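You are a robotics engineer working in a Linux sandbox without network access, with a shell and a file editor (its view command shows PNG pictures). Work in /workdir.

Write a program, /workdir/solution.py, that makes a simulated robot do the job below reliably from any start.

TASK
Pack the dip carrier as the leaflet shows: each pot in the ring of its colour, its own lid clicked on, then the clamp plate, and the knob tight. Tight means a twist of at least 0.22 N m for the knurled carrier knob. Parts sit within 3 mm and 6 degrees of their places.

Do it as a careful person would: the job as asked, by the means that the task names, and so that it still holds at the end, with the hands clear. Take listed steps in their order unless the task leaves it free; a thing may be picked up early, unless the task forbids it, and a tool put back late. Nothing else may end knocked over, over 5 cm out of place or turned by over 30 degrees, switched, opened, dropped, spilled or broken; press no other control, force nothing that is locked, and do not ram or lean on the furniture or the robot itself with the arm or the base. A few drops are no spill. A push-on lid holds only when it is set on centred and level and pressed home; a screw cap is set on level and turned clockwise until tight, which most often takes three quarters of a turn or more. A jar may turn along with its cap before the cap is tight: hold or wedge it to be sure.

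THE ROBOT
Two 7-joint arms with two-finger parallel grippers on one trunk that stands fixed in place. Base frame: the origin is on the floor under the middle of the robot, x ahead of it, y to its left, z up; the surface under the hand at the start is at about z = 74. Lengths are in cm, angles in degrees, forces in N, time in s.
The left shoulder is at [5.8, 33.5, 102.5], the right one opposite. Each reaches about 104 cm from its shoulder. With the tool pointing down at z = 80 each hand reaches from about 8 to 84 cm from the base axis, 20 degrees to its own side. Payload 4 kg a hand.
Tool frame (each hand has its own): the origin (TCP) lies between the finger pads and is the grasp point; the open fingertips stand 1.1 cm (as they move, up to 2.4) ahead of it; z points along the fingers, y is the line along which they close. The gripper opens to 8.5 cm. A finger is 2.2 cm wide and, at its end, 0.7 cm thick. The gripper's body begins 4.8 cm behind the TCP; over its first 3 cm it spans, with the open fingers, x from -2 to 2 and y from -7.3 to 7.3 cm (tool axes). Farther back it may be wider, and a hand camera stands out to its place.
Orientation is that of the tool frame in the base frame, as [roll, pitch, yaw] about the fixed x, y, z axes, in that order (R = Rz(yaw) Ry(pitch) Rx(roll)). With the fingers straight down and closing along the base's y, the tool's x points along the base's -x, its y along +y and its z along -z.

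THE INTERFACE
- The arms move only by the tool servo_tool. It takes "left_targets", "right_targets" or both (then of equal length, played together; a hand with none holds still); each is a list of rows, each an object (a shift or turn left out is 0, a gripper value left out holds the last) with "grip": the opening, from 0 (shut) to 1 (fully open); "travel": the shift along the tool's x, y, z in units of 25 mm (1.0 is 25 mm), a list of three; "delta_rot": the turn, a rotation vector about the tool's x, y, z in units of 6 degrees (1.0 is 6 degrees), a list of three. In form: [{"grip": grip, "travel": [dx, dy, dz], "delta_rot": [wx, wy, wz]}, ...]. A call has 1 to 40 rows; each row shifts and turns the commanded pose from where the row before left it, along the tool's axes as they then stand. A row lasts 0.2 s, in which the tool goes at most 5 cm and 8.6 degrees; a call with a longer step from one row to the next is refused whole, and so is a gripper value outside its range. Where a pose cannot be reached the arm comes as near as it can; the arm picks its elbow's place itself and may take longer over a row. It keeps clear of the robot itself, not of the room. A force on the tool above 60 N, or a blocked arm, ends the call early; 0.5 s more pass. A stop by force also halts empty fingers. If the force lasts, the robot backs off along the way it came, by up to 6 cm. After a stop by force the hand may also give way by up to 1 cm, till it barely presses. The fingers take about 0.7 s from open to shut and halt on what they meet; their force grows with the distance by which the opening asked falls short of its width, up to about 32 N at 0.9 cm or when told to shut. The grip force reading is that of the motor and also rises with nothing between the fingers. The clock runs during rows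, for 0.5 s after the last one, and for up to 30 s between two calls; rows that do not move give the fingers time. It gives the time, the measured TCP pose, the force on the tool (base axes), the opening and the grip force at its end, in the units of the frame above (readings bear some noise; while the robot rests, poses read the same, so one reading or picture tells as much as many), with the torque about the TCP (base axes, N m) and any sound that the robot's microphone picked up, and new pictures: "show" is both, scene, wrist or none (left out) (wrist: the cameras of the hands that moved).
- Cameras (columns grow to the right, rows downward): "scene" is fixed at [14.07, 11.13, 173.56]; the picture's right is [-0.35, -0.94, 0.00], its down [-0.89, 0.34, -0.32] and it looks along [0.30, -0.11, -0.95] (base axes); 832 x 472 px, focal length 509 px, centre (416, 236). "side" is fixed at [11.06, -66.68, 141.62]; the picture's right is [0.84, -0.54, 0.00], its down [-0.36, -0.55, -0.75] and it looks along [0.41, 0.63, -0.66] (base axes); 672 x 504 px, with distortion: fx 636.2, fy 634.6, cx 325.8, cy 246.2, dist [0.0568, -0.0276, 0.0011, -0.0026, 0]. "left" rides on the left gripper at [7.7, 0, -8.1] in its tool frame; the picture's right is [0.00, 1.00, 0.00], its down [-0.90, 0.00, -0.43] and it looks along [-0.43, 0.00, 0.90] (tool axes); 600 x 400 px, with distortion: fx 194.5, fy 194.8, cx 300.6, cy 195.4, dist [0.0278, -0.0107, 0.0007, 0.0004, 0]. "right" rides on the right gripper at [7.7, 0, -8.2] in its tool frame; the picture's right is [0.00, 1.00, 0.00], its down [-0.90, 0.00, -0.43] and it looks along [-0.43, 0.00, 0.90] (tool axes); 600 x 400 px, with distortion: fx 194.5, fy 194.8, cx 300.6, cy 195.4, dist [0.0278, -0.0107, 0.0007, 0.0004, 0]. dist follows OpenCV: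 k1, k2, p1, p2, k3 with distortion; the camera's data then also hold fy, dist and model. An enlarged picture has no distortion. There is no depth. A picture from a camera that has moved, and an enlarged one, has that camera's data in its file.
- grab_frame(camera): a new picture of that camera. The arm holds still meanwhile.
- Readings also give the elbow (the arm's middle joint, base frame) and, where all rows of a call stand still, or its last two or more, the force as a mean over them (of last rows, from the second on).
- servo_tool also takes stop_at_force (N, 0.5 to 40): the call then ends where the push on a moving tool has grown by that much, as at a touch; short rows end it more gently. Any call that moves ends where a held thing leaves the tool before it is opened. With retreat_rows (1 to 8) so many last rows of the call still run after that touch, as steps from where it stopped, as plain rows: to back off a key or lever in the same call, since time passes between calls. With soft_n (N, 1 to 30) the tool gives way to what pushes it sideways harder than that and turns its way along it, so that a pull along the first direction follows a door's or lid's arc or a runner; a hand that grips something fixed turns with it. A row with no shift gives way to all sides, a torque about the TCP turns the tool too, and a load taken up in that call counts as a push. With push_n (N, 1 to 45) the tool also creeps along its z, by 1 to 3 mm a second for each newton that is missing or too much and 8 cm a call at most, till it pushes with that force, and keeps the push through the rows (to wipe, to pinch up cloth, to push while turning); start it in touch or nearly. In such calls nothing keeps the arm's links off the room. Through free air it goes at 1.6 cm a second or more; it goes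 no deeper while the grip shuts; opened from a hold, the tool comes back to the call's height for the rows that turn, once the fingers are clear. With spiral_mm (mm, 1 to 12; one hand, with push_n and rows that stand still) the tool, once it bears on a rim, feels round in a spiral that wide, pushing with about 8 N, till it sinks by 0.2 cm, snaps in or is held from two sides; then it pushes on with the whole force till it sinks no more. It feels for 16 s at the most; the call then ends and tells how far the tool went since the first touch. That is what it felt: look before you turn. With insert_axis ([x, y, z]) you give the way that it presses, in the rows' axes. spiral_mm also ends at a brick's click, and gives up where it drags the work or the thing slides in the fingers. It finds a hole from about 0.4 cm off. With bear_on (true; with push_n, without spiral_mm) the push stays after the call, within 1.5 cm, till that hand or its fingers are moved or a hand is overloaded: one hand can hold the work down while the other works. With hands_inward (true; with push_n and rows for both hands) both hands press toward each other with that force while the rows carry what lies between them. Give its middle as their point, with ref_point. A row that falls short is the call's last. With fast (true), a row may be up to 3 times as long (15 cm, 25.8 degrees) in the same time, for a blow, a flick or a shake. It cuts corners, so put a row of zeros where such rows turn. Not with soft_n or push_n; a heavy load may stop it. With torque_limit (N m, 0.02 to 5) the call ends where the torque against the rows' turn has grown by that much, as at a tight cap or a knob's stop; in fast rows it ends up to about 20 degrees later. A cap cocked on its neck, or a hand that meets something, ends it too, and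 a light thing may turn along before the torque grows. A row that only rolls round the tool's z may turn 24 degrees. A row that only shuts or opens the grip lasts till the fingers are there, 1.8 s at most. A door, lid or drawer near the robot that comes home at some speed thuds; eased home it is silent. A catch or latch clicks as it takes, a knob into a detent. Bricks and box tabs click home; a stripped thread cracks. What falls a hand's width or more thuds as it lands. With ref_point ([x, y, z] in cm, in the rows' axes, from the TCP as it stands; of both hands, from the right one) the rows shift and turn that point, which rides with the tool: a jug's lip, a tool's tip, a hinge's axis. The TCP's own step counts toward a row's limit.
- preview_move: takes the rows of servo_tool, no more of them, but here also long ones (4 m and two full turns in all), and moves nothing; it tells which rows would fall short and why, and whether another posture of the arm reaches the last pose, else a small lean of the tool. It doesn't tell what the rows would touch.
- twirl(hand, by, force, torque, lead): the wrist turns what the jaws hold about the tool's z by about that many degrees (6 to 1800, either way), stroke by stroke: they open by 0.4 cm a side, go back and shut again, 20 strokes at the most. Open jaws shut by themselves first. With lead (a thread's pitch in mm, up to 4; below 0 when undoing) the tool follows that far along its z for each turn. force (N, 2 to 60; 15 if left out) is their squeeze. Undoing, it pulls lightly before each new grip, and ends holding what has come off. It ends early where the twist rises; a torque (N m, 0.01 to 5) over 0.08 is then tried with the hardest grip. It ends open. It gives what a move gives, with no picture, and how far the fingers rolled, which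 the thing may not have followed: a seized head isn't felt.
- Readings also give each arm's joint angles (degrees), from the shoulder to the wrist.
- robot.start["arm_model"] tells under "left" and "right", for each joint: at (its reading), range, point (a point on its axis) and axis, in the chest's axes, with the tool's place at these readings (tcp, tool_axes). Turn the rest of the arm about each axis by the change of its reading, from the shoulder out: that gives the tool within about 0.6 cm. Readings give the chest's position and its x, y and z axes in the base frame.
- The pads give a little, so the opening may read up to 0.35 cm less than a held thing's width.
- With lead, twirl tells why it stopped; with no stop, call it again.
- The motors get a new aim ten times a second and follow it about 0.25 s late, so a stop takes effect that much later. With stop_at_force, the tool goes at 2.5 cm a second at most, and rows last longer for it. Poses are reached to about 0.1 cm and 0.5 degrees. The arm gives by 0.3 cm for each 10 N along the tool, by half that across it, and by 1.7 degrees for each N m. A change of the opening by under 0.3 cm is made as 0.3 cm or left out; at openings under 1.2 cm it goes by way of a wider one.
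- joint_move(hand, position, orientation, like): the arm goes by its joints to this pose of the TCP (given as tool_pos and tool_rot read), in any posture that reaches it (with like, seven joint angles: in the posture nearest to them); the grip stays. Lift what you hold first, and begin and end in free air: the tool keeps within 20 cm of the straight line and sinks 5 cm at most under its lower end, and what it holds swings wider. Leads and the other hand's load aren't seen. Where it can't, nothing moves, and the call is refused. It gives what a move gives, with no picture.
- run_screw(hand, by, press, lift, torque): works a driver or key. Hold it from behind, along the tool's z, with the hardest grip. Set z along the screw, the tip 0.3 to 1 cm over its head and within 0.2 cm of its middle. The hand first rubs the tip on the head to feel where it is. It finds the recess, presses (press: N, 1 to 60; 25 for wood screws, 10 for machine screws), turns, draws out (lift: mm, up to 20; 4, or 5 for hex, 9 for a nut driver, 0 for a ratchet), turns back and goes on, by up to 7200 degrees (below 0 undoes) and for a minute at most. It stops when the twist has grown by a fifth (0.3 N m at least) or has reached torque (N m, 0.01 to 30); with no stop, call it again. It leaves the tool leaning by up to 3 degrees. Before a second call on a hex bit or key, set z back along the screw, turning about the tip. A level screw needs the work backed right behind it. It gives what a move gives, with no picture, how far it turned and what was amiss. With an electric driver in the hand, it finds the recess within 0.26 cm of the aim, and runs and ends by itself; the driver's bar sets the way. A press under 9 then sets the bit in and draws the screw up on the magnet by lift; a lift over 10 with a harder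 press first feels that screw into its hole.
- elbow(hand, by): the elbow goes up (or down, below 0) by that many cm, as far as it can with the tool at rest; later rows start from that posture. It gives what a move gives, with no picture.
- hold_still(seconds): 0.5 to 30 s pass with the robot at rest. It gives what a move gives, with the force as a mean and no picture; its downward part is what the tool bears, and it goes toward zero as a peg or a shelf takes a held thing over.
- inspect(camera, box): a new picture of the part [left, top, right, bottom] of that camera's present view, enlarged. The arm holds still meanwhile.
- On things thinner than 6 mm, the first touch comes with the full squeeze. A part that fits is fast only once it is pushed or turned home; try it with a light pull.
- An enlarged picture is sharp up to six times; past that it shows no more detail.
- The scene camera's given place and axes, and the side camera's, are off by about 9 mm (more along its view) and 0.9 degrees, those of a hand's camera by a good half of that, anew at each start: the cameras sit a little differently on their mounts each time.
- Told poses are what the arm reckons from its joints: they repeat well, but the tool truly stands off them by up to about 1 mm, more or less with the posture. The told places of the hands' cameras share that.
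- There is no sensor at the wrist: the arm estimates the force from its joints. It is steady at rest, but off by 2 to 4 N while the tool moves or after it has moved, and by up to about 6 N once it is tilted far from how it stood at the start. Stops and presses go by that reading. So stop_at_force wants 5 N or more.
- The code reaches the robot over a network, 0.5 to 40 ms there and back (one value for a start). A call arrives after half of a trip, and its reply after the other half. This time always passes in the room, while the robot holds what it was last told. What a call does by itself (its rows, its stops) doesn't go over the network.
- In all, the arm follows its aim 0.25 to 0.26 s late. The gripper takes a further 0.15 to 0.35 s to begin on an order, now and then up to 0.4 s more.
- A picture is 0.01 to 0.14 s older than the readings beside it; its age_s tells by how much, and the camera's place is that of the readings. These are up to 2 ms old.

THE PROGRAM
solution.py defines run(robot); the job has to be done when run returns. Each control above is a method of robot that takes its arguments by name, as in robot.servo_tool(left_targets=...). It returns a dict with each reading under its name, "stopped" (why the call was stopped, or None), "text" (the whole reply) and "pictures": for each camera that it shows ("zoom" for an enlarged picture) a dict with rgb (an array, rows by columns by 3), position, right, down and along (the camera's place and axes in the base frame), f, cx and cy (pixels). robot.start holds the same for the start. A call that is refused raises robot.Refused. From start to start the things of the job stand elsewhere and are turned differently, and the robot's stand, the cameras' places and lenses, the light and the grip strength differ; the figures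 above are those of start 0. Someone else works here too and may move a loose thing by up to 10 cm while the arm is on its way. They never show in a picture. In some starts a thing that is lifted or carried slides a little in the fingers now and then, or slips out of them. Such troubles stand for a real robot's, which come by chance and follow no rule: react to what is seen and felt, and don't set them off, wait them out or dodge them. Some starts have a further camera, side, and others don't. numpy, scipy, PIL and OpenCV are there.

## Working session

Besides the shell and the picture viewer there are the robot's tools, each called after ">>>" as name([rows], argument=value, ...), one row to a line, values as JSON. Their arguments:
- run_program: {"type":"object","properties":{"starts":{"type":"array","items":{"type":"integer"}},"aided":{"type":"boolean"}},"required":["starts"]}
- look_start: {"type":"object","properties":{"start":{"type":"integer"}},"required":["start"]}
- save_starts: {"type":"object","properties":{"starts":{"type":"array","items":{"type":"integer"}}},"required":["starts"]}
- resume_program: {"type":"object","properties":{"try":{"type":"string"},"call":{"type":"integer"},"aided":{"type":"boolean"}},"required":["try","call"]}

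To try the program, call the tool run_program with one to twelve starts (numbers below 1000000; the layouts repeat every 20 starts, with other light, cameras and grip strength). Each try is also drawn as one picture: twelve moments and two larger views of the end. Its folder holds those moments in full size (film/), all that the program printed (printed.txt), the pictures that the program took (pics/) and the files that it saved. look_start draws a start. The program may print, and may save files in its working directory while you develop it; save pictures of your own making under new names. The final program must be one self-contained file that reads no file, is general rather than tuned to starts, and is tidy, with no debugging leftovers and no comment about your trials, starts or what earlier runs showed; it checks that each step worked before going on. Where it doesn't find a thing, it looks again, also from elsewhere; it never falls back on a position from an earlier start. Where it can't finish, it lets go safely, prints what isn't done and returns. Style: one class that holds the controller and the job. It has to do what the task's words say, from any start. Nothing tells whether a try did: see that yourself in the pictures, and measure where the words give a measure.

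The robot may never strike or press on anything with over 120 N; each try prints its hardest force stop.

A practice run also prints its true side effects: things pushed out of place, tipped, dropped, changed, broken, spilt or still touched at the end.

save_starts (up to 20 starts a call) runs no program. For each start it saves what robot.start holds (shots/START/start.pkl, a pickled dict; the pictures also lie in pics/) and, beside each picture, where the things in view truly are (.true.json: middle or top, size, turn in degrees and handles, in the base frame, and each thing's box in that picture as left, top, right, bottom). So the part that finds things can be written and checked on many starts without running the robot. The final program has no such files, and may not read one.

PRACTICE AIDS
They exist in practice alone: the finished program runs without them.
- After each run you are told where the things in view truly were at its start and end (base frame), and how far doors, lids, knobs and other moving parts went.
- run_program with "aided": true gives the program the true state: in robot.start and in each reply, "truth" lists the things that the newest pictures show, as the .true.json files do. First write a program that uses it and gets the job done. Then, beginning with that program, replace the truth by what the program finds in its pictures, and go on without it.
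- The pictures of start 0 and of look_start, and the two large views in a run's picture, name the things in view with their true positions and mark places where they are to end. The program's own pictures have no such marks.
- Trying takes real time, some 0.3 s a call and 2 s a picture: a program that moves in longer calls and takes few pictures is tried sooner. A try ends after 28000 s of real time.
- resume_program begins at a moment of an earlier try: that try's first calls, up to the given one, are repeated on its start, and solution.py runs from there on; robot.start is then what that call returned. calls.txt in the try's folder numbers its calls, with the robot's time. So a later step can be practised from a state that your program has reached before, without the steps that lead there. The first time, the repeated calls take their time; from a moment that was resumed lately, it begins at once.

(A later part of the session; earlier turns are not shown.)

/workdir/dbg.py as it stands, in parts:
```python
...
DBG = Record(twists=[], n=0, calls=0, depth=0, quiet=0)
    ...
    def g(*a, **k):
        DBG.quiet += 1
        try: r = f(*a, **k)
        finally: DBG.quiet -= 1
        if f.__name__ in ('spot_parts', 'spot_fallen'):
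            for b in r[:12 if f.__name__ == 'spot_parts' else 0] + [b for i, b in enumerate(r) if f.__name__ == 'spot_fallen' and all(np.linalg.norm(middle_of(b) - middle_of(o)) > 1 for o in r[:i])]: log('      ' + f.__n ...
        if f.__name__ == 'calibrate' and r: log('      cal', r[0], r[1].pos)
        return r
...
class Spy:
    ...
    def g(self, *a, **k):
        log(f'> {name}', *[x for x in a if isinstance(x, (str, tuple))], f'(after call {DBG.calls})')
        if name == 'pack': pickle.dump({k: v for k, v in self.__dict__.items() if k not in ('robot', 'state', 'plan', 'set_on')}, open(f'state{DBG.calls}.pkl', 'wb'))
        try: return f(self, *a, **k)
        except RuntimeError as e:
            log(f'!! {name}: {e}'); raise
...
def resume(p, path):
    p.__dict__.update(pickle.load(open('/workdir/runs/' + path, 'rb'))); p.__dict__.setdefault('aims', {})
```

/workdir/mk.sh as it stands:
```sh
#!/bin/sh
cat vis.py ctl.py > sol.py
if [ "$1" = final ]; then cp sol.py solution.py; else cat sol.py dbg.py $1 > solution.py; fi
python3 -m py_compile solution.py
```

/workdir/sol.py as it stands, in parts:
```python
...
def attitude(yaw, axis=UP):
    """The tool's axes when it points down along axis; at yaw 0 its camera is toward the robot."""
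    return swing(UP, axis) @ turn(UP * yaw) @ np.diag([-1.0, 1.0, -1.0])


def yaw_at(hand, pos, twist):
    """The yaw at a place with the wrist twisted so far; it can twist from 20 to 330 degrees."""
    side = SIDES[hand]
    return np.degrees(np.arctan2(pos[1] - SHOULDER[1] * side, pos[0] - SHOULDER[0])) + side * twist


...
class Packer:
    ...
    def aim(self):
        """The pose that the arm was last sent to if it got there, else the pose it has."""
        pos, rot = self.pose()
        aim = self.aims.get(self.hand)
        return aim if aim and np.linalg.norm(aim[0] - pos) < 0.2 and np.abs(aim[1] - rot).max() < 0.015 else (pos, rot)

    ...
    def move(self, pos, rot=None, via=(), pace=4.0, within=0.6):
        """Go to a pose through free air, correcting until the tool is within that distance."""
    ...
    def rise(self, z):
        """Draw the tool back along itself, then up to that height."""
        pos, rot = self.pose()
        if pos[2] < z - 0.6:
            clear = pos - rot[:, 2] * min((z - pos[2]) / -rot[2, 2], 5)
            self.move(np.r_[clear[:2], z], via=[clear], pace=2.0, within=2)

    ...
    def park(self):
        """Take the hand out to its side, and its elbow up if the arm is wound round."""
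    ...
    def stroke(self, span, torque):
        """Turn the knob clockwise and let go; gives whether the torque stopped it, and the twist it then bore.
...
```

```bash
cd /workdir && awk '/after call 299/{f=1} f{print}' runs/023_start217/log.txt | head -120 | sed -e "s/J \[[^]]*\]//" | cut -c1-210
```

```text
> pack ('knob', None) (after call 299)
> on_seat ('knob', None) (after call 299)
  PLAN  knob [ 38.53 -39.52  77.2 ] t2.1 s0.79 right lean 0 twist 84 d 33.1 clear 9.0 cpu 0.0
    #300 servo r n12   t 498.4 [38.21, -40.86, 88.88] [178.5, -1.6, 86.0] F [-0.2, 0.1, 2.2] Mz 0.05 w 3.8  [ 0.08 -0.07  0.1 ]  
    #301 servo r n1  g0.54 t 499.3 [38.21, -40.86, 88.88] [178.5, -1.6, 86.0] F [-0.2, 0.2, 2.3] Mz 0.04 w 4.61  [ 0.08 -0.07  0.1 ]  
    look 63 (396, 600, 3) grain 0.006
      fit  knob [ 38.51 -39.5   77.19] t0.3 s0.65 d [-0.02  0.02 -0.  ] pics [63]
      fit  knob [ 38.51 -39.5   77.19] t0.0 s0.66 d [ 0. -0. -0.] pics [63]
    #303 servo r n4   t 500.7 [38.65, -39.45, 84.28] [179.9, -0.2, 85.9] F [-2.0, -0.6, 1.6] Mz 0.05 w 4.61  [ 0.14  0.05 -0.03]  
    #304 servo r n9 {'stop_at_force': 10}  t 503.0 [38.63, -39.57, 80.66] [179.9, -0.1, 85.9] F [-1.1, 0.0, 1.3] Mz 0.18 w 4.61  [ 0.12 -0.07  0.05]  
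    #305 servo r n1   t 503.8 [38.63, -39.57, 80.66] [179.9, -0.1, 85.9] F [-0.9, -0.1, 1.2] Mz 0.16 w 4.61  [ 0.12 -0.07  0.05]  
    look 64 (396, 600, 3) grain 0.007
      fit  knob [ 38.5  -39.49  77.2 ] t0.1 s0.77 d [-0.01  0.01  0.01] pics [63, 64]
      fit  knob [ 38.5  -39.49  77.2 ] t0.0 s0.77 d [ 0.  0. -0.] pics [63, 64]
    #307 servo r n3   t 505.0 [38.64, -39.52, 80.11] [179.9, -0.1, 85.9] F [-0.7, -0.5, 1.6] Mz 0.05 w 4.61  [ 0.14 -0.03  0.1 ]  
    #308 servo r n9 {'stop_at_force': 7}  t 507.4 [38.62, -39.5, 77.9] [179.9, -0.1, 85.9] F [-0.1, 0.1, 2.0] Mz -0.09 w 4.61  [ 0.12 -0.01  0.09]  
    #309 servo r n1  g0.00 t 509.2 [38.62, -39.51, 77.92] [179.9, -0.1, 85.9] F [-0.1, 0.1, 2.2] Mz -0.09 w 3.37  [ 0.12 -0.02  0.11]  
> carry (after call 309)
    #310 servo r n12   t 512.1 [38.72, -39.47, 87.46] [179.9, -0.1, 85.9] F [0.2, 0.0, 0.6] Mz -0.05 w 3.37  [0.1  0.04 0.04]  
    #311 servo r n21   t 516.9 [47.69, -3.93, 87.46] [179.8, -0.2, 137.5] F [-1.4, -0.4, 1.6] Mz -0.2 w 3.37  [-0.05 -0.02  0.04]  
> sight (after call 311)
    look 65 (396, 600, 3) grain 0.011
      fit  knob [47.59 -3.98 86.71] t0.5 s0.84 d [-0.01  0.04 -0.03] pics [65]
      fit  plate [47.74 -3.98 81.5 ] t0.0 s0.61 d [0.09 0.02 0.  ] pics [65]
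    #313 servo r n4   t 518.3 [47.77, -3.86, 86.61] [179.8, -0.2, 137.5] F [-0.9, -0.3, 3.9] Mz 0.04 w 3.37  [-0.07  0.07  0.06]  
    #314 servo r n3   t 519.4 [47.9, -4.01, 86.53] [-179.6, 0.3, 137.0] F [-2.5, -3.6, 1.7] Mz 0.02 w 3.37  [ 0.06 -0.08 -0.02]  
    #315 servo r n3   t 520.6 [47.81, -3.92, 86.64] [179.8, -0.2, 137.5] F [-0.2, -1.3, 1.9] Mz -0.14 w 3.37  [-0.03  0.01  0.09]  
    #316 servo r n10 {'stop_at_force': 7}  t 523.1 [47.9, -3.88, 85.96] [179.7, -0.1, 137.5] F [-1.3, 1.0, 1.7] Mz -0.06 w 3.37  [0.06 0.05 0.71] stopped in row 10 (right hand): the force on the tool changed by
    #317 servo r n3   t 524.2 [47.77, -3.94, 86.21] [-179.6, -0.2, 137.0] F [-0.7, -0.2, 1.2] Mz -0.09 w 3.37  [-0.07 -0.01 -0.15]  
    #318 servo r n3   t 525.3 [47.91, -3.94, 86.42] [179.9, 0.3, 137.5] F [0.8, -0.7, 1.4] Mz -0.17 w 3.37  [ 0.07 -0.01  0.06]  
    #319 servo r n3   t 526.4 [47.75, -3.94, 86.32] [179.9, -0.2, 137.0] F [-0.8, -0.2, 0.7] Mz -0.08 w 3.37  [-0.09 -0.01 -0.04]  
    #320 servo r n3   t 527.6 [47.91, -3.94, 86.41] [179.9, -0.2, 137.0] F [-2.2, -0.4, -0.1] Mz 0.03 w 3.37  [ 0.07 -0.01  0.05]  
    #321 servo r n9 {'stop_at_force': 7}  t 530.0 [47.8, -3.97, 85.47] [179.9, -0.2, 137.0] F [-0.2, -0.8, 3.4] Mz 0.19 w 3.37  [-0.04 -0.04  0.22] stopped in row 9 (right hand): the force on the tool changed b
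    #322 servo r n1  g0.54 t 531.1 [47.8, -3.97, 85.46] [179.9, -0.2, 137.0] F [-0.5, -1.0, 3.1] Mz 0.19 w 4.64    
> tighten (after call 322)
    #323 servo r n4   t 532.4 [47.71, -3.93, 84.64] [179.9, -0.1, 147.9] F [-0.5, 0.8, 2.3] Mz 0.01 w 4.64  [-0.03  0.05 -0.05]  
    #324 servo r n1  g0.00 t 534.2 [47.73, -3.9, 84.68] [179.8, -0.1, 148.2] F [-0.4, -0.8, 2.6] Mz -0.18 w 3.37  [-0.01  0.08 -0.01]  
    #325 servo r n28 {'torque_limit': 0.32}  t 545.2 [47.82, -4.0, 84.58] [179.7, -0.1, -55.8] F [2.2, -2.1, 2.1] Mz -0.07 w 3.31  [ 0.08 -0.02 -0.03]  
    #326 servo r n4   t 546.5 [47.81, -4.0, 84.57] [179.9, -0.1, -68.3] F [1.2, -2.9, 2.0] Mz -0.07 w 3.31  [ 0.07 -0.02 -0.04]  
    #327 servo r n1  g0.54 t 547.6 [47.75, -3.95, 84.68] [179.9, -0.1, -67.8] F [-1.4, -1.1, 0.9] Mz -0.09 w 4.61  [0.01 0.03 0.07]  
  STROKE 216 0.02 False 
    #328 servo r n31   t 554.6 [47.71, -3.95, 84.65] [179.9, 0.2, 148.2] F [-0.5, -0.7, 2.7] Mz -0.06 w 4.61  [-0.03  0.03 -0.04]  
    #329 servo r n1  g0.00 t 555.7 [47.74, -3.92, 84.65] [179.8, 0.2, 148.2] F [0.0, 1.2, 2.5] Mz -0.03 w 3.37  [ 0.    0.06 -0.04]  
    #330 servo r n28 {'torque_limit': 0.32}  t 562.6 [47.81, -3.99, 84.56] [179.8, 0.1, -55.8] F [-0.3, -0.2, 0.1] Mz 0.18 w 3.37  [ 0.07 -0.01 -0.05]  
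    #331 servo r n4   t 563.9 [47.81, -3.99, 84.55] [179.6, 0.1, -68.0] F [-0.9, -1.1, -1.7] Mz -0.05 w 3.37  [ 0.07 -0.01 -0.06]  
    #332 servo r n1  g0.54 t 565.8 [47.79, -4.0, 84.66] [-179.9, 0.2, -68.0] F [0.4, -1.4, 3.0] Mz -0.02 w 4.55  [ 0.05 -0.02  0.05]  
  STROKE 216 -0.03 False 
    #333 servo r n31   t 572.5 [47.76, -3.92, 84.61] [179.8, 0.1, 148.0] F [-2.5, -1.1, 1.9] Mz -0.17 w 4.55  [ 0.02  0.06 -0.08]  
    #334 servo r n1  g0.00 t 573.8 [47.75, -3.93, 84.63] [179.9, 0.1, 148.0] F [-2.7, -1.3, 2.4] Mz -0.14 w 3.4  [ 0.01  0.05 -0.06]  
    #335 servo r n28 {'torque_limit': 0.32}  t 583.1 [47.78, -3.97, 84.56] [179.8, 0.0, -56.0] F [0.8, -0.8, -0.9] Mz -0.05 w 3.37  [ 0.04  0.01 -0.05]  
    #336 servo r n4   t 584.5 [47.78, -3.97, 84.56] [179.8, 0.0, -67.9] F [-0.1, 0.5, -0.8] Mz -0.17 w 3.37  [ 0.04  0.01 -0.05]  
    #337 servo r n1  g0.54 t 586.3 [47.8, -3.98, 84.62] [179.8, 0.0, -67.9] F [-1.8, -0.3, 1.0] Mz 0.04 w 4.55  [ 0.06 -0.    0.01]  
  STROKE 216 -0.21 False 
    #338 servo r n31   t 593.1 [47.78, -4.0, 84.67] [179.8, 0.2, 147.9] F [-0.2, 1.0, 2.7] Mz -0.08 w 4.55  [ 0.04 -0.02 -0.02]  
    #339 servo r n1  g0.00 t 594.7 [47.76, -3.92, 84.6] [-179.9, 0.0, 147.9] F [-3.0, 1.3, 2.3] Mz -0.24 w 3.37  [ 0.02  0.06 -0.09]  
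    #340 servo r n28 {'torque_limit': 0.32}  t 606.4 [47.83, -4.02, 84.51] [-179.9, 0.0, -56.3] F [-0.4, -4.1, 1.4] Mz 0.03 w 3.37  [ 0.09 -0.04 -0.1 ]  
    #341 servo r n4   t 607.8 [47.82, -4.02, 84.5] [-179.9, 0.0, -68.0] F [0.6, -1.4, 2.2] Mz -0.07 w 3.37  [ 0.08 -0.04 -0.11]  
    #342 servo r n1  g0.54 t 608.7 [47.74, -3.93, 84.63] [-179.8, 0.0, -68.1] F [-1.6, -0.8, 2.0] Mz -0.05 w 4.64  [0.   0.05 0.02]  
  STROKE 216 -0.02 False 
    #343 servo r n31   t 615.4 [47.73, -3.98, 84.63] [180.0, 0.0, 148.1] F [-0.9, -0.5, 0.3] Mz -0.03 w 4.64  [-0.01 -0.   -0.06]  
    #344 servo r n1  g0.00 t 617.0 [47.76, -3.94, 84.67] [179.9, 0.0, 148.1] F [0.0, 1.4, 1.6] Mz -0.09 w 3.28  [ 0.02  0.04 -0.02]  
    #345 servo r n28 {'torque_limit': 0.32}  t 623.9 [47.82, -3.96, 84.58] [179.9, 0.1, -56.1] F [-1.4, 0.1, -1.1] Mz -0.19 w 3.28  [ 0.08  0.02 -0.03]  
    #346 servo r n4   t 625.3 [47.82, -3.96, 84.58] [179.9, 0.1, -68.4] F [-0.7, 0.8, -0.6] Mz -0.07 w 3.28  [ 0.08  0.02 -0.03]  
    #347 servo r n1  g0.54 t 627.1 [47.71, -4.06, 84.6] [179.8, 0.1, -68.4] F [-1.0, -1.8, 1.8] Mz -0.1 w 4.61  [-0.03 -0.08 -0.01]  
  STROKE 216 0.03 False 
    #348 servo r n31   t 633.9 [47.74, -4.01, 84.64] [-179.9, 0.2, 147.9] F [-1.8, -1.1, 2.3] Mz -0.01 w 4.61  [ 0.   -0.03 -0.05]  
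    #349 servo r n1  g0.00 t 635.5 [47.77, -3.96, 84.66] [-180.0, 0.2, 147.9] F [-1.5, -1.5, 3.4] Mz -0.19 w 3.37  [ 0.03  0.02 -0.03]  
    #350 servo r n28 {'torque_limit': 0.32}  t 646.8 [47.78, -3.96, 84.57] [180.0, 0.1, -56.4] F [-0.3, -0.5, 0.3] Mz -0.01 w 3.37  [ 0.04  0.02 -0.04]  
    #351 servo r n4   t 648.1 [47.78, -3.96, 84.57] [-180.0, 0.1, -68.3] F [-0.9, -0.3, -1.1] Mz -0.16 w 3.37  [ 0.04  0.02 -0.04]  
    #352 servo r n1  g0.54 t 650.0 [47.77, -3.96, 84.64] [179.9, 0.1, -68.3] F [-0.3, -0.3, 2.7] Mz -0.05 w 4.55  [0.03 0.02 0.03]  
  STROKE 216 -0.11 False 
    #353 servo r n31   t 656.7 [47.72, -3.96, 84.64] [-179.8, 0.1, 147.7] F [-0.4, -0.4, 2.1] Mz -0.1 w 4.55  [-0.02  0.02 -0.05]  
    #354 servo r n1  g0.00 t 658.4 [47.74, -3.93, 84.67] [-179.9, 0.1, 147.7] F [0.2, 0.8, 2.7] Mz -0.16 w 3.4  [ 0.    0.05 -0.02]  
    #355 servo r n28 {'torque_limit': 0.32}  t 666.4 [47.8, -4.0, 84.6] [-179.8, 0.2, -56.5] F [2.1, -0.9, 0.5] Mz -0.26 w 3.4  [ 0.06 -0.02 -0.01]  
    #356 servo r n4   t 667.8 [47.8, -4.0, 84.6] [-179.8, 0.2, -68.6] F [-0.8, -0.6, -1.1] Mz 0.09 w 3.4  [ 0.06 -0.02 -0.01]  
    #357 servo r n1  g0.54 t 670.1 [47.78, -3.99, 84.48] [-179.9, 0.2, -68.6] F [-0.9, -0.6, 2.3] Mz 0.02 w 4.55  [ 0.04 -0.01 -0.13]  
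  STROKE 216 0.07 False 
    #358 servo r n31   t 676.8 [47.77, -3.99, 84.65] [-179.9, 0.0, 147.7] F [-0.2, -1.9, 3.4] Mz -0.14 w 4.55  [ 0.03 -0.01 -0.04]  
    #359 servo r n1  g0.00 t 678.4 [47.78, -3.96, 84.66] [-179.9, 0.0, 147.7] F [0.0, -0.4, 3.1] Mz -0.11 w 3.4  [ 0.04  0.02 -0.03]  
    #360 servo r n28 {'torque_limit': 0.32}  t 685.3 [47.8, -3.97, 84.57] [179.8, 0.1, -56.6] F [0.4, 0.1, 1.2] Mz -0.18 w 3.4  [ 0.06  0.01 -0.04]  
    #361 servo r n4   t 686.7 [47.8, -3.97, 84.56] [179.8, 0.1, -68.5] F [-2.2, 0.1, -0.2] Mz -0.01 w 3.4  [ 0.06  0.01 -0.05]  
    #362 servo r n1  g0.54 t 688.5 [47.81, -3.98, 84.63] [179.7, 0.1, -68.5] F [-1.5, -1.4, 2.1] Mz -0.07 w 4.55  [ 0.07 -0.    0.02]  
  STROKE 216 0.06 False 
    #363 servo r n31   t 695.3 [47.73, -3.95, 84.64] [-179.9, 0.1, 147.8] F [-1.9, -0.1, 1.9] Mz -0.14 w 4.55  [-0.01  0.03 -0.05]  
    #364 servo r n1  g0.00 t 696.4 [47.75, -3.92, 84.65] [180.0, 0.1, 147.8] F [-1.5, 1.1, 2.3] Mz -0.11 w 3.37  [ 0.01  0.06 -0.04]  
    #365 servo r n28 {'torque_limit': 0.32}  t 703.7 [47.8, -3.97, 84.58] [179.9, 0.2, -56.6] F [0.4, 0.9, 0.7] Mz 0.0 w 3.37  [ 0.06  0.01 -0.03]  
    #366 servo r n4   t 705.0 [47.8, -3.97, 84.58] [179.9, 0.2, -68.3] F [-0.3, -1.6, 0.4] Mz -0.25 w 3.37  [ 0.06  0.01 -0.03]  
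    #367 servo r n1  g0.54 t 706.9 [47.78, -3.97, 84.66] [179.8, 0.2, -68.8] F [-1.0, -0.6, 2.6] Mz -0.19 w 4.64  [0.04 0.01 0.05]  
  STROKE 216 -0.06 False 
    #368 servo r n31   t 713.6 [47.74, -3.92, 84.61] [-179.8, 0.4, 148.3] F [-0.8, -1.7, 1.7] Mz -0.03 w 4.64  [ 0.    0.06 -0.08]  
    #369 servo r n1  g0.00 t 715.3 [47.74, -3.93, 84.64] [-179.8, 0.4, 148.2] F [-0.9, -2.0, 2.1] Mz -0.12 w 3.31  [ 0.    0.05 -0.05]  
    #370 servo r n28 {'torque_limit': 0.32}  t 722.5 [47.79, -3.97, 84.56] [179.9, -0.2, -55.6] F [0.5, 0.5, -1.5] Mz -0.1 w 3.31  [ 0.05  0.01 -0.05]  
    #371 servo r n4   t 723.9 [47.79, -3.97, 84.56] [179.9, -0.2, -67.6] F [0.8, -0.8, -1.7] Mz 0.15 w 3.31  [ 0.05  0.01 -0.05]  
    #372 servo r n1  g0.54 t 725.8 [47.77, -3.99, 84.65] [179.9, -0.2, -67.6] F [-0.2, 0.3, 2.3] Mz 0.0 w 4.61  [ 0.03 -0.01  0.04]  
  STROKE 216 0.15 False 
    #373 servo r n31   t 732.5 [47.74, -3.98, 84.68] [-179.8, 0.4, 148.3] F [-1.2, -0.9, 2.1] Mz 0.04 w 4.61  [ 0.   -0.   -0.01]  
    #374 servo r n1  g0.00 t 733.8 [47.76, -3.94, 84.68] [-179.9, 0.4, 148.3] F [-1.3, -0.7, 3.7] Mz -0.12 w 3.37  [ 0.02  0.04 -0.01]  
    #375 servo r n28 {'torque_limit': 0.32}  t 737.8 [47.78, -3.96, 84.65] [179.8, 0.0, 80.1] F [0.2, 0.6, 2.1] Mz -0.22 w 3.37  [0.04 0.02 0.04] stopped in row 10 (right hand): the torque grew by the amount as
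    #376 servo r n4   t 739.2 [47.79, -3.95, 84.65] [179.9, 0.0, 69.0] F [0.0, -0.8, 3.0] Mz 0.23 w 3.28  [0.05 0.03 0.04]  
    #377 servo r n1  g0.54 t 740.3 [47.79, -3.95, 84.64] [179.9, 0.0, 68.5] F [-1.1, -1.6, 2.6] Mz -0.05 w 4.61  [0.05 0.03 0.03]  
  STROKE 216 0.28 True 
    #378 servo r n3   t 741.4 [47.75, -3.9, 84.62] [179.9, 0.1, 61.8] F [-0.6, -0.4, 0.9] Mz -0.09 w 4.61  [ 0.01  0.08 -0.01]  
    #379 servo r n1  g0.00 t 743.0 [47.79, -3.92, 84.64] [179.8, 0.1, 61.9] F [1.5, -1.2, 1.6] Mz -0.22 w 3.37  [0.05 0.06 0.01]  
    #380 servo r n5 {'torque_limit': 0.32}  t 745.0 [47.72, -3.99, 84.62] [180.0, 0.0, 32.0] F [0.3, -1.5, 1.7] Mz -0.12 w 3.37  [-0.02 -0.01  0.01]  
    #381 servo r n4   t 746.3 [47.73, -3.98, 84.62] [-180.0, 0.1, 20.1] F [-1.4, -1.7, 5.0] Mz 0.23 w 3.37  [-0.01 -0.    0.01]  
    #382 servo r n1  g0.54 t 747.4 [47.73, -3.98, 84.63] [180.0, 0.0, 19.6] F [-1.5, -0.3, 3.4] Mz 0.12 w 4.64  [-0.01 -0.    0.02]  
  STROKE 42 0.11 False 
    #383 servo r n20   t 752.0 [47.74, -3.98, 84.65] [-179.8, 0.0, 148.7] F [-0.4, 0.1, 1.5] Mz -0.04 w 4.64  [ 0.   -0.   -0.04]  
    #384 servo r n1  g0.00 t 753.1 [47.79, -3.94, 84.69] [-179.9, 0.1, 148.6] F [0.6, -0.5, 2.5] Mz 0.02 w 3.37  [0.05 0.04 0.  ]  
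    #385 servo r n28 {'torque_limit': 0.32}  t 754.2 [47.77, -3.93, 84.67] [-179.9, 0.1, 140.4] F [0.5, -0.8, 2.0] Mz -0.16 w 3.37  [0.03 0.05 0.06] stopped in row 3 (right hand): the torque grew by the amount 
    #386 servo r n4   t 755.5 [47.61, -3.74, 84.63] [-180.0, 0.2, 129.1] F [1.8, 2.8, 2.5] Mz 0.2 w 3.4  [-0.13  0.24  0.02]  
    #387 servo r n1  g0.54 t 756.6 [47.65, -3.92, 84.61] [179.9, 0.2, 128.6] F [-1.2, -1.2, 2.7] Mz -0.19 w 4.55  [-0.09  0.06 -0.  ]  
  STROKE 216 0.39 True 
    #388 servo r n11   t 759.4 [47.66, -3.91, 84.58] [-179.8, 0.0, 61.3] F [-2.4, -3.8, 3.0] Mz -0.2 w 4.55  [-0.08  0.07 -0.05]  
    #389 servo r n1  g0.00 t 761.0 [47.77, -3.94, 84.57] [-180.0, -0.2, 61.2] F [1.5, -2.0, 3.0] Mz 0.09 w 3.4  [ 0.03  0.04 -0.06]  
    #390 servo r n5 {'torque_limit': 0.32}  t 762.2 [47.75, -3.96, 84.57] [179.9, -0.1, 49.2] F [-1.1, -1.8, 4.2] Mz -0.01 w 3.37  [ 0.01  0.02 -0.04] stopped in row 3 (right hand): the torque grew by the amoun
    #391 servo r n4   t 764.3 [47.74, -3.96, 84.56] [180.0, 0.0, 38.2] F [0.0, -1.3, -1.1] Mz -0.11 w 3.4  [ 0.    0.02 -0.05]  
    #392 servo r n1  g0.54 t 766.2 [47.77, -3.95, 84.61] [-180.0, 0.0, 37.7] F [-0.2, -1.2, 2.8] Mz -0.1 w 4.55  [ 0.03  0.03 -0.  ]  
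  STROKE 42 -0.01 True 
    #393 servo r n6   t 767.9 [47.77, -3.96, 84.66] [179.9, -0.1, 61.7] F [-0.2, -0.9, 1.8] Mz -0.14 w 4.55  [0.03 0.02 0.03]  
```

```bash
cd /workdir && cat > k7.py <<'EOF'
def MAIN(p):
    resume(p,'023_start217/state299.pkl'); p.hand='right'; p.aims={}
    out=[]
    def rep(a):
        T={t['name']:t for t in p.robot.r.grab_frame(camera='right')['truth']}
        k=T['knurled carrier knob']; pl=T.get('clamp plate')
        out.append('%s:%d/%s/%s/%s%s\n'%(a,k['yaw'],k['centre'][2],pl and (pl['yaw'],pl['centre'][2]),''.join(str(t['centre'][2])[-1] for n,t in sorted(T.items()) if n.endswith('dip lid')),p.sounds)); p.sounds=''
        return T
    T=rep('set'); print(T['knurled carrier knob'])
    r=p.stroke(24,2.0); rep('24')
    r=p.stroke(192,2.0); rep('192')
    for i in range(8): r=p.stroke(216,2.0); rep('L')
    p.stroke(150,2.0); rep('150')
    for i in range(14): r=p.stroke(24,2.0); rep('%d'%(100*r[1]))
    p.park(); print(*out); DBG.twists=[]
EOF
./mk.sh k7.py
```

```text
(no output)
```

>>> resume_program(try="023_start217", call=322, aided=true)

```text
start 217: the program ran to its end; ended at 806 s after 154 calls; force stops 0; side effects: none; picture: runs/034_start217/film.png
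truly, at the start (base frame, cm): slate dip carrier middle [47.8, -4.0, 78.5], turned -90.0 degrees; red dip pot middle [31.7, -23.4, 76.5], turned -27.0 degrees; yellow dip pot middle [44.4, 14.0, 76.8], turned -125.0 degrees; green dip pot middle [36.2, 13.9, 76.8], turned 89.0 degrees; blue dip pot middle [48.5, -34.8, 76.8], turned 36.0 degrees; white dip pot middle [36.3, 22.9, 76.8], turned 89.0 degrees; clamp plate middle [56.8, -24.5, 75.6], turned 88.0 degrees; red dip lid middle [54.2, 13.6, 75.3], turned 89.0 degrees; yellow dip lid middle [45.2, -22.6, 75.3], turned 88.0 degrees; green dip lid middle [54.3, 22.6, 75.3], turned 89.0 degrees; blue dip lid middle [46.4, 24.3, 75.3], turned 58.0 degrees; white dip lid middle [52.2, -42.6, 75.3], turned -5.0 degrees; knurled carrier knob middle [38.6, -39.5, 76.0], turned -73.0 degrees; dip pot board middle [47.3, 20.7, 74.4], turned -91.0 degrees; dip lid board middle [47.8, -29.7, 74.4], turned -92.0 degrees
truly, at the end (base frame, cm): slate dip carrier middle [47.8, -4.0, 78.5], turned -90.0 degrees; red dip pot middle [41.1, -4.1, 77.6], turned -51.0 degrees; yellow dip pot middle [45.8, -10.4, 77.6], turned -146.0 degrees; green dip pot middle [53.3, -8.1, 77.6], turned 68.0 degrees; blue dip pot middle [53.3, -0.1, 77.6], turned -29.0 degrees; white dip pot middle [45.8, 2.5, 77.6], turned 77.0 degrees; clamp plate middle [47.9, -4.0, 80.7], turned 113.0 degrees; red dip lid middle [41.1, -4.1, 79.4], turned 65.0 degrees; yellow dip lid middle [45.8, -10.4, 79.3], turned 102.0 degrees; green dip lid middle [53.3, -8.1, 79.3], turned 79.0 degrees; blue dip lid middle [53.3, -0.1, 79.4], turned 35.0 degrees; white dip lid middle [45.8, 2.5, 79.3], turned 16.0 degrees; knurled carrier knob middle [47.8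, -4.0, 82.8], turned -108.0 degrees; dip lid board middle [47.8, -29.7, 74.4], turned -92.0 degrees; dip pot board middle [47.3, 20.7, 74.4], turned -91.0 degrees
{'name': 'knurled carrier knob', 'centre': [47.8, -4.0, 83.6], 'size': [3.4, 3.4, 2.5], 'yaw': -23.0, 'tilt': 0, 'foot_top_z': [82.3, 84.8]}
set:-23/83.6/(113.0, 80.8)/44444
 24:-47/83.6/(113.0, 80.8)/44444
 192:121/83.5/(113.0, 80.8)/44444
 L:-94/83.4/(113.0, 80.8)/44444
 L:50/83.4/(113.0, 80.8)/44444
 L:-167/83.3/(113.0, 80.8)/44444
 L:-23/83.2/(113.0, 80.8)/44444
 L:125/83.1/(113.0, 80.8)/44444
 L:-91/83.1/(113.0, 80.8)/44444
 L:53/83.0/(113.0, 80.8)/44444
 L:-164/82.9/(113.0, 80.8)/44444
 150:46/82.9/(113.0, 80.8)/44444
 0:22/82.9/(113.0, 80.8)/44444
 0:-2/82.9/(113.0, 80.8)/44444
 4:-26/82.8/(113.0, 80.7)/44444
 10:-50/82.8/(113.0, 80.7)/44444
 7:-73/82.8/(113.0, 80.7)/44434
 25:-97/82.8/(113.0, 80.7)/43433
 38:-105/82.8/(113.0, 80.7)/43433
 19:-106/82.8/(113.0, 80.7)/43433
 20:-106/82.8/(113.0, 80.7)/43433
 30:-107/82.8/(113.0, 80.7)/43433
 3:-107/82.8/(113.0, 80.7)/43433
 28:-108/82.8/(113.0, 80.7)/43433
 -5:-108/82.8/(113.0, 80.7)/43433
 13:-108/82.8/(113.0, 80.7)/43433

twists pops 0 0 calls 128 pics 0 sim 806.3 real 332
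```

```bash
cd /workdir && sed -n 1,75p vis.py; ls runs/034_start217/pics | tail -5; ls shots | head -30; ls shots/17/pics; cat shots/17/pics/*scene.true.json | head -c 900
```

```text
"""Pack the dip carrier: pots into their rings, lids clicked on, clamp plate, knob tight.

Lengths are in cm, angles in degrees, forces in N. Every part is round, so it is found by
fitting its outline to the edges in the hand cameras' pictures.
"""
from types import SimpleNamespace as Record

import cv2
import numpy as np
from scipy.ndimage import gaussian_filter1d, maximum_filter, maximum_filter1d
from scipy.optimize import least_squares, linear_sum_assignment
from scipy.spatial.transform import Rotation

UP = np.array([0.0, 0.0, 1.0])
COLOURS = ("white", "blue", "green", "yellow", "red")
STEPS = [(kind, colour) for kind in ("pot", "lid") for colour in COLOURS] + [("plate", None), ("knob", None)]
TABLE_Z, BOARD = 74.0, 0.8
BASE_RADIUS, BASE_HEIGHT = 10.3, 1.6
RING_CIRCLE, RING_OUTER, RING_INNER, RING_HEIGHT = 6.8, 3.07, 2.44, 1.25
POST_RADIUS, POST_HEIGHT = 0.4, 7.3
RINGS = RING_CIRCLE * np.array([[np.cos(a), np.sin(a), 0] for a in np.radians(72 * np.arange(5))])

# A part's place is the middle of its top face (the plate's: of its hub; the carrier's: of its
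# base). Its solids are cylinders, as (radius, top, bottom) along its axis from there.
SOLIDS = {
    "pot": [(2.35, 0, -4.0)],
    "lid": [(2.75, 0, -1.1)],
    "plate": [(1.3, 0, -1.4), (5.8, -1.4, -1.7)],
    "knob": [(1.7, 0, -1.9), (1.0, -1.9, -2.5)],
    "carrier": [(POST_RADIUS, POST_HEIGHT, 0)],
}
# Height of a packed part's top over the carrier's base.
SEATS = {"pot": 4.0, "lid": 4.3, "plate": 6.0, "knob": 8.5}


# ---------------------------------------------------------------- geometry

def unit(v):
    return v / np.maximum(np.linalg.norm(v, axis=-1, keepdims=True), 1e-9)


def turn(vector):
    return Rotation.from_rotvec(vector, degrees=True).as_matrix()


def swing(a, b):
    """The shortest rotation that takes direction a to direction b."""
    return turn(unit(np.cross(a, b)) * angle(a, b))


def angle(a, b):
    return float(np.degrees(np.arctan2(np.linalg.norm(np.cross(a, b)), np.dot(a, b))))


def flat_distance(a, b):
    return float(np.hypot(a[0] - b[0], a[1] - b[1]))


def make_body(kind, pos, rot=None, colour=None):
    return Record(kind=kind, colour=colour, pos=np.array(pos, float),
                  rot=np.eye(3) if rot is None else rot, score=0.0, misses={colour: 0.0})


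def moved(body, pos=None, rot=None):
    return make_body(body.kind, body.pos if pos is None else pos,
                     body.rot if rot is None else rot, body.colour)


def tilt_of(body):
    return angle(body.rot[:, 2], UP)


def cylinders(body):
    """The body's solids as (middle of the top, axis, radius, length)."""
    axis = body.rot[:, 2]
514_right.png
520_right.json
520_right.png
526_right.json
526_right.png
0
1
10
11
12
13
14
15
16
17
18
19
2
3
4
5
6
7
8
9
000_left.json
000_left.png
000_left.true.json
000_right.json
000_right.png
000_right.true.json
000_scene.json
000_scene.png
000_scene.true.json
000_side.json
000_side.png
000_side.true.json
{"time_s": 0.0, "things": [{"name": "slate dip carrier", "centre": [47.8, -4.0, 78.5], "size": [20.6, 20.6, 8.9], "yaw": -90.0, "tilt": 0, "foot_top_z": [74.0, 82.9], "box": [380, 236, 475, 331]}, {"name": "red dip pot", "centre": [31.7, -23.4, 76.5], "size": [4.7, 4.7, 4.0], "yaw": -27.0, "tilt": 16, "foot_top_z": [73.7, 79.3], "box": [300, 244, 327, 271]}, {"name": "yellow dip pot", "centre": [44.4, 14.1, 76.8], "size": [4.7, 4.7, 4.0], "yaw": -125.0, "tilt": 0, "foot_top_z": [74.8, 78.8], "box": [482, 217, 506, 242]}, {"name": "green dip pot", "centre": [36.2, 13.9, 76.8], "size": [4.7, 4.7, 4.0], "yaw": 89.0, "tilt": 0, "foot_top_z": [74.8, 78.8], "box": [463, 185, 486, 210]}, {"name": "blue dip pot", "centre": [48.5, -34.8, 76.8], "size": [4.7, 4.7, 4.0], "yaw": 36.0, "tilt": 0, "foot_top_z": [74.8, 78.8], "box": [284, 342, 311, 366]}, {"name": "white dip pot", "centre": [36.3, 22.9
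```

```bash
cd /workdir && cat > k8.py <<'EOF'
def MAIN(p):
    resume(p,'023_start217/state299.pkl'); p.hand='right'; p.aims={}
    R=p.robot.r
    print(list(R.start['pictures']))
    p.rise(100); p.park()
    for cam in ('side','scene'):
        try: r=R.grab_frame(camera=cam)
        except Exception as e: print(cam,e); continue
        T={t['name']:t for t in r['truth']}; print(T['knurled carrier knob'])
        b=T['knurled carrier knob'].get('box')
        if not b: continue
        for box in ([b[0]-4,b[1]-4,b[2]+4,b[3]+4],[(b[0]+b[2])//2-3,b[1]-2,(b[0]+b[2])//2+3,b[1]+2]):
            try: r=R.inspect(camera=cam,box=box)
            except Exception as e: print(cam,e); continue
            z=r['pictures']['zoom']; print(box,z['rgb'].shape,z['f'],[(t['name'],t.get('box')) for t in r['truth']])
EOF
./mk.sh k8.py
```

```text
(no output)
```

>>> resume_program(try="023_start217", call=367, aided=true)

```text
start 217: the program ran to its end; ended at 715 s after 4 calls; force stops 0; side effects: none; picture: runs/035_start217/film.png
truly, at the start (base frame, cm): slate dip carrier middle [47.8, -4.0, 78.5], turned -90.0 degrees; red dip pot middle [31.7, -23.4, 76.5], turned -27.0 degrees; yellow dip pot middle [44.4, 14.0, 76.8], turned -125.0 degrees; green dip pot middle [36.2, 13.9, 76.8], turned 89.0 degrees; blue dip pot middle [48.5, -34.8, 76.8], turned 36.0 degrees; white dip pot middle [36.3, 22.9, 76.8], turned 89.0 degrees; clamp plate middle [56.8, -24.5, 75.6], turned 88.0 degrees; red dip lid middle [54.2, 13.6, 75.3], turned 89.0 degrees; yellow dip lid middle [45.2, -22.6, 75.3], turned 88.0 degrees; green dip lid middle [54.3, 22.6, 75.3], turned 89.0 degrees; blue dip lid middle [46.4, 24.3, 75.3], turned 58.0 degrees; white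 dip lid middle [52.2, -42.6, 75.3], turned -5.0 degrees; knurled carrier knob middle [38.6, -39.5, 76.0], turned -73.0 degrees; dip pot board middle [47.3, 20.7, 74.4], turned -91.0 degrees; dip lid board middle [47.8, -29.7, 74.4], turned -92.0 degrees
truly, at the end (base frame, cm): slate dip carrier middle [47.8, -4.0, 78.5], turned -90.0 degrees; red dip pot middle [41.1, -4.1, 77.6], turned -51.0 degrees; yellow dip pot middle [45.8, -10.4, 77.6], turned -146.0 degrees; green dip pot middle [53.4, -8.1, 77.6], turned 68.0 degrees; white dip pot middle [45.8, 2.5, 77.6], turned 77.0 degrees; clamp plate middle [47.9, -4.0, 80.8], turned 113.0 degrees; red dip lid middle [41.1, -4.1, 79.4], turned 65.0 degrees; yellow dip lid middle [45.8, -10.4, 79.4], turned 103.0 degrees; green dip lid middle [53.4, -8.1, 79.4], turned 79.0 degrees; blue dip lid middle [53.4, -0.1, 79.4], turned 35.0 degrees; white dip lid middle [45.8, 2.5, 79.4], turned 17.0 degrees; knurled carrier knob middle [47.8, -4.0, 82.9], turned -168.0 degrees; dip lid board middle [47.8, -29.7, 74.4], turned -92.0 degrees; dip pot board middle [47.3, 20.7, 74.4], turned -91.0 degrees
[]
{'name': 'knurled carrier knob', 'centre': [47.8, -4.0, 82.9], 'size': [3.4, 3.4, 2.5], 'yaw': -168.0, 'tilt': 0, 'foot_top_z': [81.7, 84.2]}
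{'name': 'knurled carrier knob', 'centre': [47.8, -4.0, 82.9], 'size': [3.4, 3.4, 2.5], 'yaw': -168.0, 'tilt': 0, 'foot_top_z': [81.7, 84.2]}
twists pops 0 0 calls 2 pics 0 sim 715.2 real 5
```

```bash
cd /workdir && ls runs/035_start217/pics runs/034_start217/pics | head -20; cat runs/035_start217/pics/*side.json | head -c 600
```

```text
runs/034_start217/pics:
367_right.json
367_right.png
374_right.json
374_right.png
380_right.json
380_right.png
387_right.json
387_right.png
393_right.json
393_right.png
400_right.json
400_right.png
406_right.json
406_right.png
413_right.json
413_right.png
420_right.json
420_right.png
427_right.json
{"position": [7.56, -76.12, 138.34], "right": [0.8333, -0.5529, 0.0], "down": [-0.32, -0.4823, -0.8155], "along": [0.4509, 0.6795, -0.5788], "f": 622.4, "cx": 325.8, "cy": 246.2, "fy": 620.8, "dist": [0.0568, -0.0276, 0.0011, -0.0026, 0], "model": "radial", "age_s": 0.036}
```

```bash
cd /workdir && cat > k8.py <<'EOF'
def MAIN(p):
    resume(p,'023_start217/state299.pkl'); p.hand='right'; p.aims={}
    R=p.robot.r
    pic=R.grab_frame(camera='side')['pictures']['side']
    d=np.array([47.8,-4,81])-pic['position']; u=pic['cx']+pic['f']*(d@pic['right'])/(d@pic['along']); v=pic['cy']+pic['f']*(d@pic['down'])/(d@pic['along'])
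    box=[int(u-66),int(v-50),int(u+66),int(v+50)]
    n=[0]
    def rep(a):
        pos,rot=p.aim()
        p.move(np.r_[pos[:2],97],attitude(yaw_at('right',pos,175)),within=2)
        ims=[]
        for i in range(3): r=R.inspect(camera='side',box=box); ims.append(r['pictures']['zoom']['rgb'].astype(float))
        cv2.imwrite('z%02d.png'%n[0],np.mean(ims,0)[...,::-1].round().astype(np.uint8)); n[0]+=1
        T={t['name']:t for t in R.grab_frame(camera='right')['truth']}
        k=T['knurled carrier knob']
        print(n[0]-1,a,k['yaw'],k['centre'][2],r['pictures']['zoom']['f'],p.sounds); p.sounds=''
        p.move(np.r_[pos[:2],86],within=2)
    rep('start')
    for s in (150,48,24,24,24,24,24,24):
        r=p.stroke(s,2.0); rep('%d %d'%(s,100*r[1]))
    p.rise(100); DBG.twists=[]
EOF
./mk.sh k8.py
```

```text
(no output)
```

>>> resume_program(try="023_start217", call=367, aided=true)

```text
start 217: the program ran to its end; ended at 801 s after 96 calls; force stops 0; side effects: none; picture: runs/036_start217/film.png
truly, at the start (base frame, cm): slate dip carrier middle [47.8, -4.0, 78.5], turned -90.0 degrees; red dip pot middle [31.7, -23.4, 76.5], turned -27.0 degrees; yellow dip pot middle [44.4, 14.0, 76.8], turned -125.0 degrees; green dip pot middle [36.2, 13.9, 76.8], turned 89.0 degrees; blue dip pot middle [48.5, -34.8, 76.8], turned 36.0 degrees; white dip pot middle [36.3, 22.9, 76.8], turned 89.0 degrees; clamp plate middle [56.8, -24.5, 75.6], turned 88.0 degrees; red dip lid middle [54.2, 13.6, 75.3], turned 89.0 degrees; yellow dip lid middle [45.2, -22.6, 75.3], turned 88.0 degrees; green dip lid middle [54.3, 22.6, 75.3], turned 89.0 degrees; blue dip lid middle [46.4, 24.3, 75.3], turned 58.0 degrees; white dip lid middle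 [52.2, -42.6, 75.3], turned -5.0 degrees; knurled carrier knob middle [38.6, -39.5, 76.0], turned -73.0 degrees; dip pot board middle [47.3, 20.7, 74.4], turned -91.0 degrees; dip lid board middle [47.8, -29.7, 74.4], turned -92.0 degrees
truly, at the end (base frame, cm): slate dip carrier middle [47.8, -4.0, 78.5], turned -90.0 degrees; red dip pot middle [41.1, -4.1, 77.6], turned -51.0 degrees; yellow dip pot middle [45.8, -10.4, 77.6], turned -146.0 degrees; green dip pot middle [53.3, -8.1, 77.6], turned 68.0 degrees; white dip pot middle [45.8, 2.5, 77.6], turned 77.0 degrees; clamp plate middle [47.9, -4.0, 80.7], turned 113.0 degrees; red dip lid middle [41.1, -4.1, 79.4], turned 65.0 degrees; yellow dip lid middle [45.8, -10.4, 79.3], turned 103.0 degrees; green dip lid middle [53.3, -8.1, 79.3], turned 79.0 degrees; blue dip lid middle [53.4, -0.1, 79.4], turned 35.0 degrees; white dip lid middle [45.8, 2.5, 79.3], turned 17.0 degrees; knurled carrier knob middle [47.8, -4.0, 82.8], turned -106.0 degrees; dip pot board middle [47.3, 20.7, 74.4], turned -91.0 degrees; dip carrier leaflet middle [78.0, -8.2, 87.3], turned -96.0 degrees; dip lid board middle [47.8, -29.7, 74.4], turned -92.0 degrees
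0 start -168.0 82.9 3140.3 
1 150 -2 42.0 82.9 3140.3 
2 48 3 -6.0 82.9 3140.3 
3 24 8 -30.0 82.8 3140.3 
4 24 19 -53.0 82.8 3140.3 
5 24 11 -76.0 82.8 3140.3 
6 24 36 -100.0 82.8 3140.3 
7 24 21 -105.0 82.8 3140.3 
8 24 38 -106.0 82.8 3140.3 
twists pops 0 0 calls 59 pics 0 sim 800.7 real 110
```

View /workdir/runs/036_start217/z08.png

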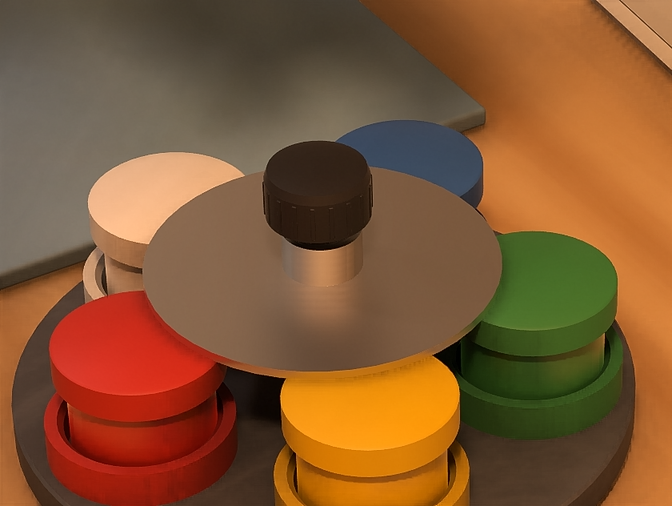

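```bash
cd /workdir/runs/036_start217 && cat > /tmp/reg.py <<'EOF'
import cv2,numpy as np,sys,glob
from scipy.ndimage import gaussian_filter as g, shift
from scipy.optimize import least_squares
ims=[g(cv2.imread(f).astype(float),(1.2,1.2,0)) for f in sorted(glob.glob('z0*.png'))]
P={'knobtop':(285,132,350,152),'plateL':(130,205,185,320),'plateF':(200,335,440,390),'plateB':(370,165,505,260),'ring':(40,460,230,505),'redlid':(45,300,130,400),'redlidF':(70,370,190,430),'yellid':(280,420,460,480),'bluelid':(380,110,490,170),'green':(530,222,625,340)}
ref=ims[2]
for n,(a,b,c,d) in P.items():
    o=[]
    for im in ims:
        def f(s):
            w=cv2.warpAffine(im,np.float32([[1,0,-s[0]],[0,1,-s[1]]]),im.shape[1::-1],flags=cv2.INTER_CUBIC) if 0 else shift(im[b-8:d+8,a-8:c+8],(-s[1],-s[0],0),order=2,mode='nearest')[8:8+d-b,8:8+c-a]
            r=ref[b:d,a:c]; w=w[:r.shape[0]]
            return (np.diff(w*s[2]-r,axis=0)).ravel().tolist()+(np.diff(w*s[2]-r,axis=1)).ravel().tolist()
        s=least_squares(f,[0,0,1],diff_step=None,x_scale=[1,1,.1]).x
        o.append('%+.2f,%+.2f'%(s[0]*1000/3140,s[1]*1000/3140/0.82))
    print('%8s'%n,*o)
EOF
python3 /tmp/reg.py
```

```text
 knobtop +0.33,-0.69 +0.08,-0.17 +0.00,+0.00 -0.00,+0.07 -0.02,+0.15 -0.07,+0.22 -0.10,+0.29 -0.11,+0.29 -0.06,+0.28
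  plateL -0.02,-0.06 -0.02,-0.06 +0.00,+0.00 +0.03,+0.04 +0.08,+0.08 +0.10,+0.14 +0.13,+0.19 +0.12,+0.12 +0.13,+0.08
  plateF +0.00,-0.08 -0.01,-0.07 +0.00,+0.00 +0.00,+0.08 +0.02,+0.16 +0.02,+0.24 +0.01,+0.31 +0.03,+0.32 +0.03,+0.28
  plateB +0.01,-0.06 -0.00,-0.04 +0.00,+0.00 +0.02,+0.05 +0.03,+0.09 +0.01,+0.13 -0.03,+0.14 -0.04,+0.14 -0.01,+0.13
    ring -0.01,-0.00 -0.01,+0.00 +0.00,+0.00 +0.01,-0.00 +0.01,-0.01 +0.02,-0.02 +0.02,-0.03 +0.03,-0.04 +0.05,-0.08
  redlid -0.01,+0.01 -0.02,+0.02 +0.00,+0.00 +0.03,-0.02 +0.07,-0.04 +0.10,-0.06 +0.13,-0.06 +0.15,-0.09 +0.18,-0.14
 redlidF -0.04,+0.01 -0.04,+0.02 +0.00,+0.00 +0.04,-0.02 +0.09,-0.03 +0.15,-0.03 +0.20,-0.02 +0.21,-0.05 +0.25,-0.10
  yellid -0.00,+0.03 -0.01,+0.04 +0.00,+0.00 +0.01,-0.05 +0.02,-0.07 +0.01,-0.10 -0.00,-0.10 -0.01,+0.04 -0.01,+0.01
 bluelid +0.00,-0.01 -0.00,+0.00 +0.00,+0.00 -0.01,+0.01 -0.02,+0.01 -0.03,+0.02 -0.09,+0.03 -0.12,+0.04 -0.12,+0.06
   green +0.01,-0.01 +0.00,+0.00 +0.00,+0.00 -0.01,+0.01 -0.02,+0.03 -0.06,+0.07 -0.09,+0.10 -0.09,+0.20 -0.08,+0.20
```

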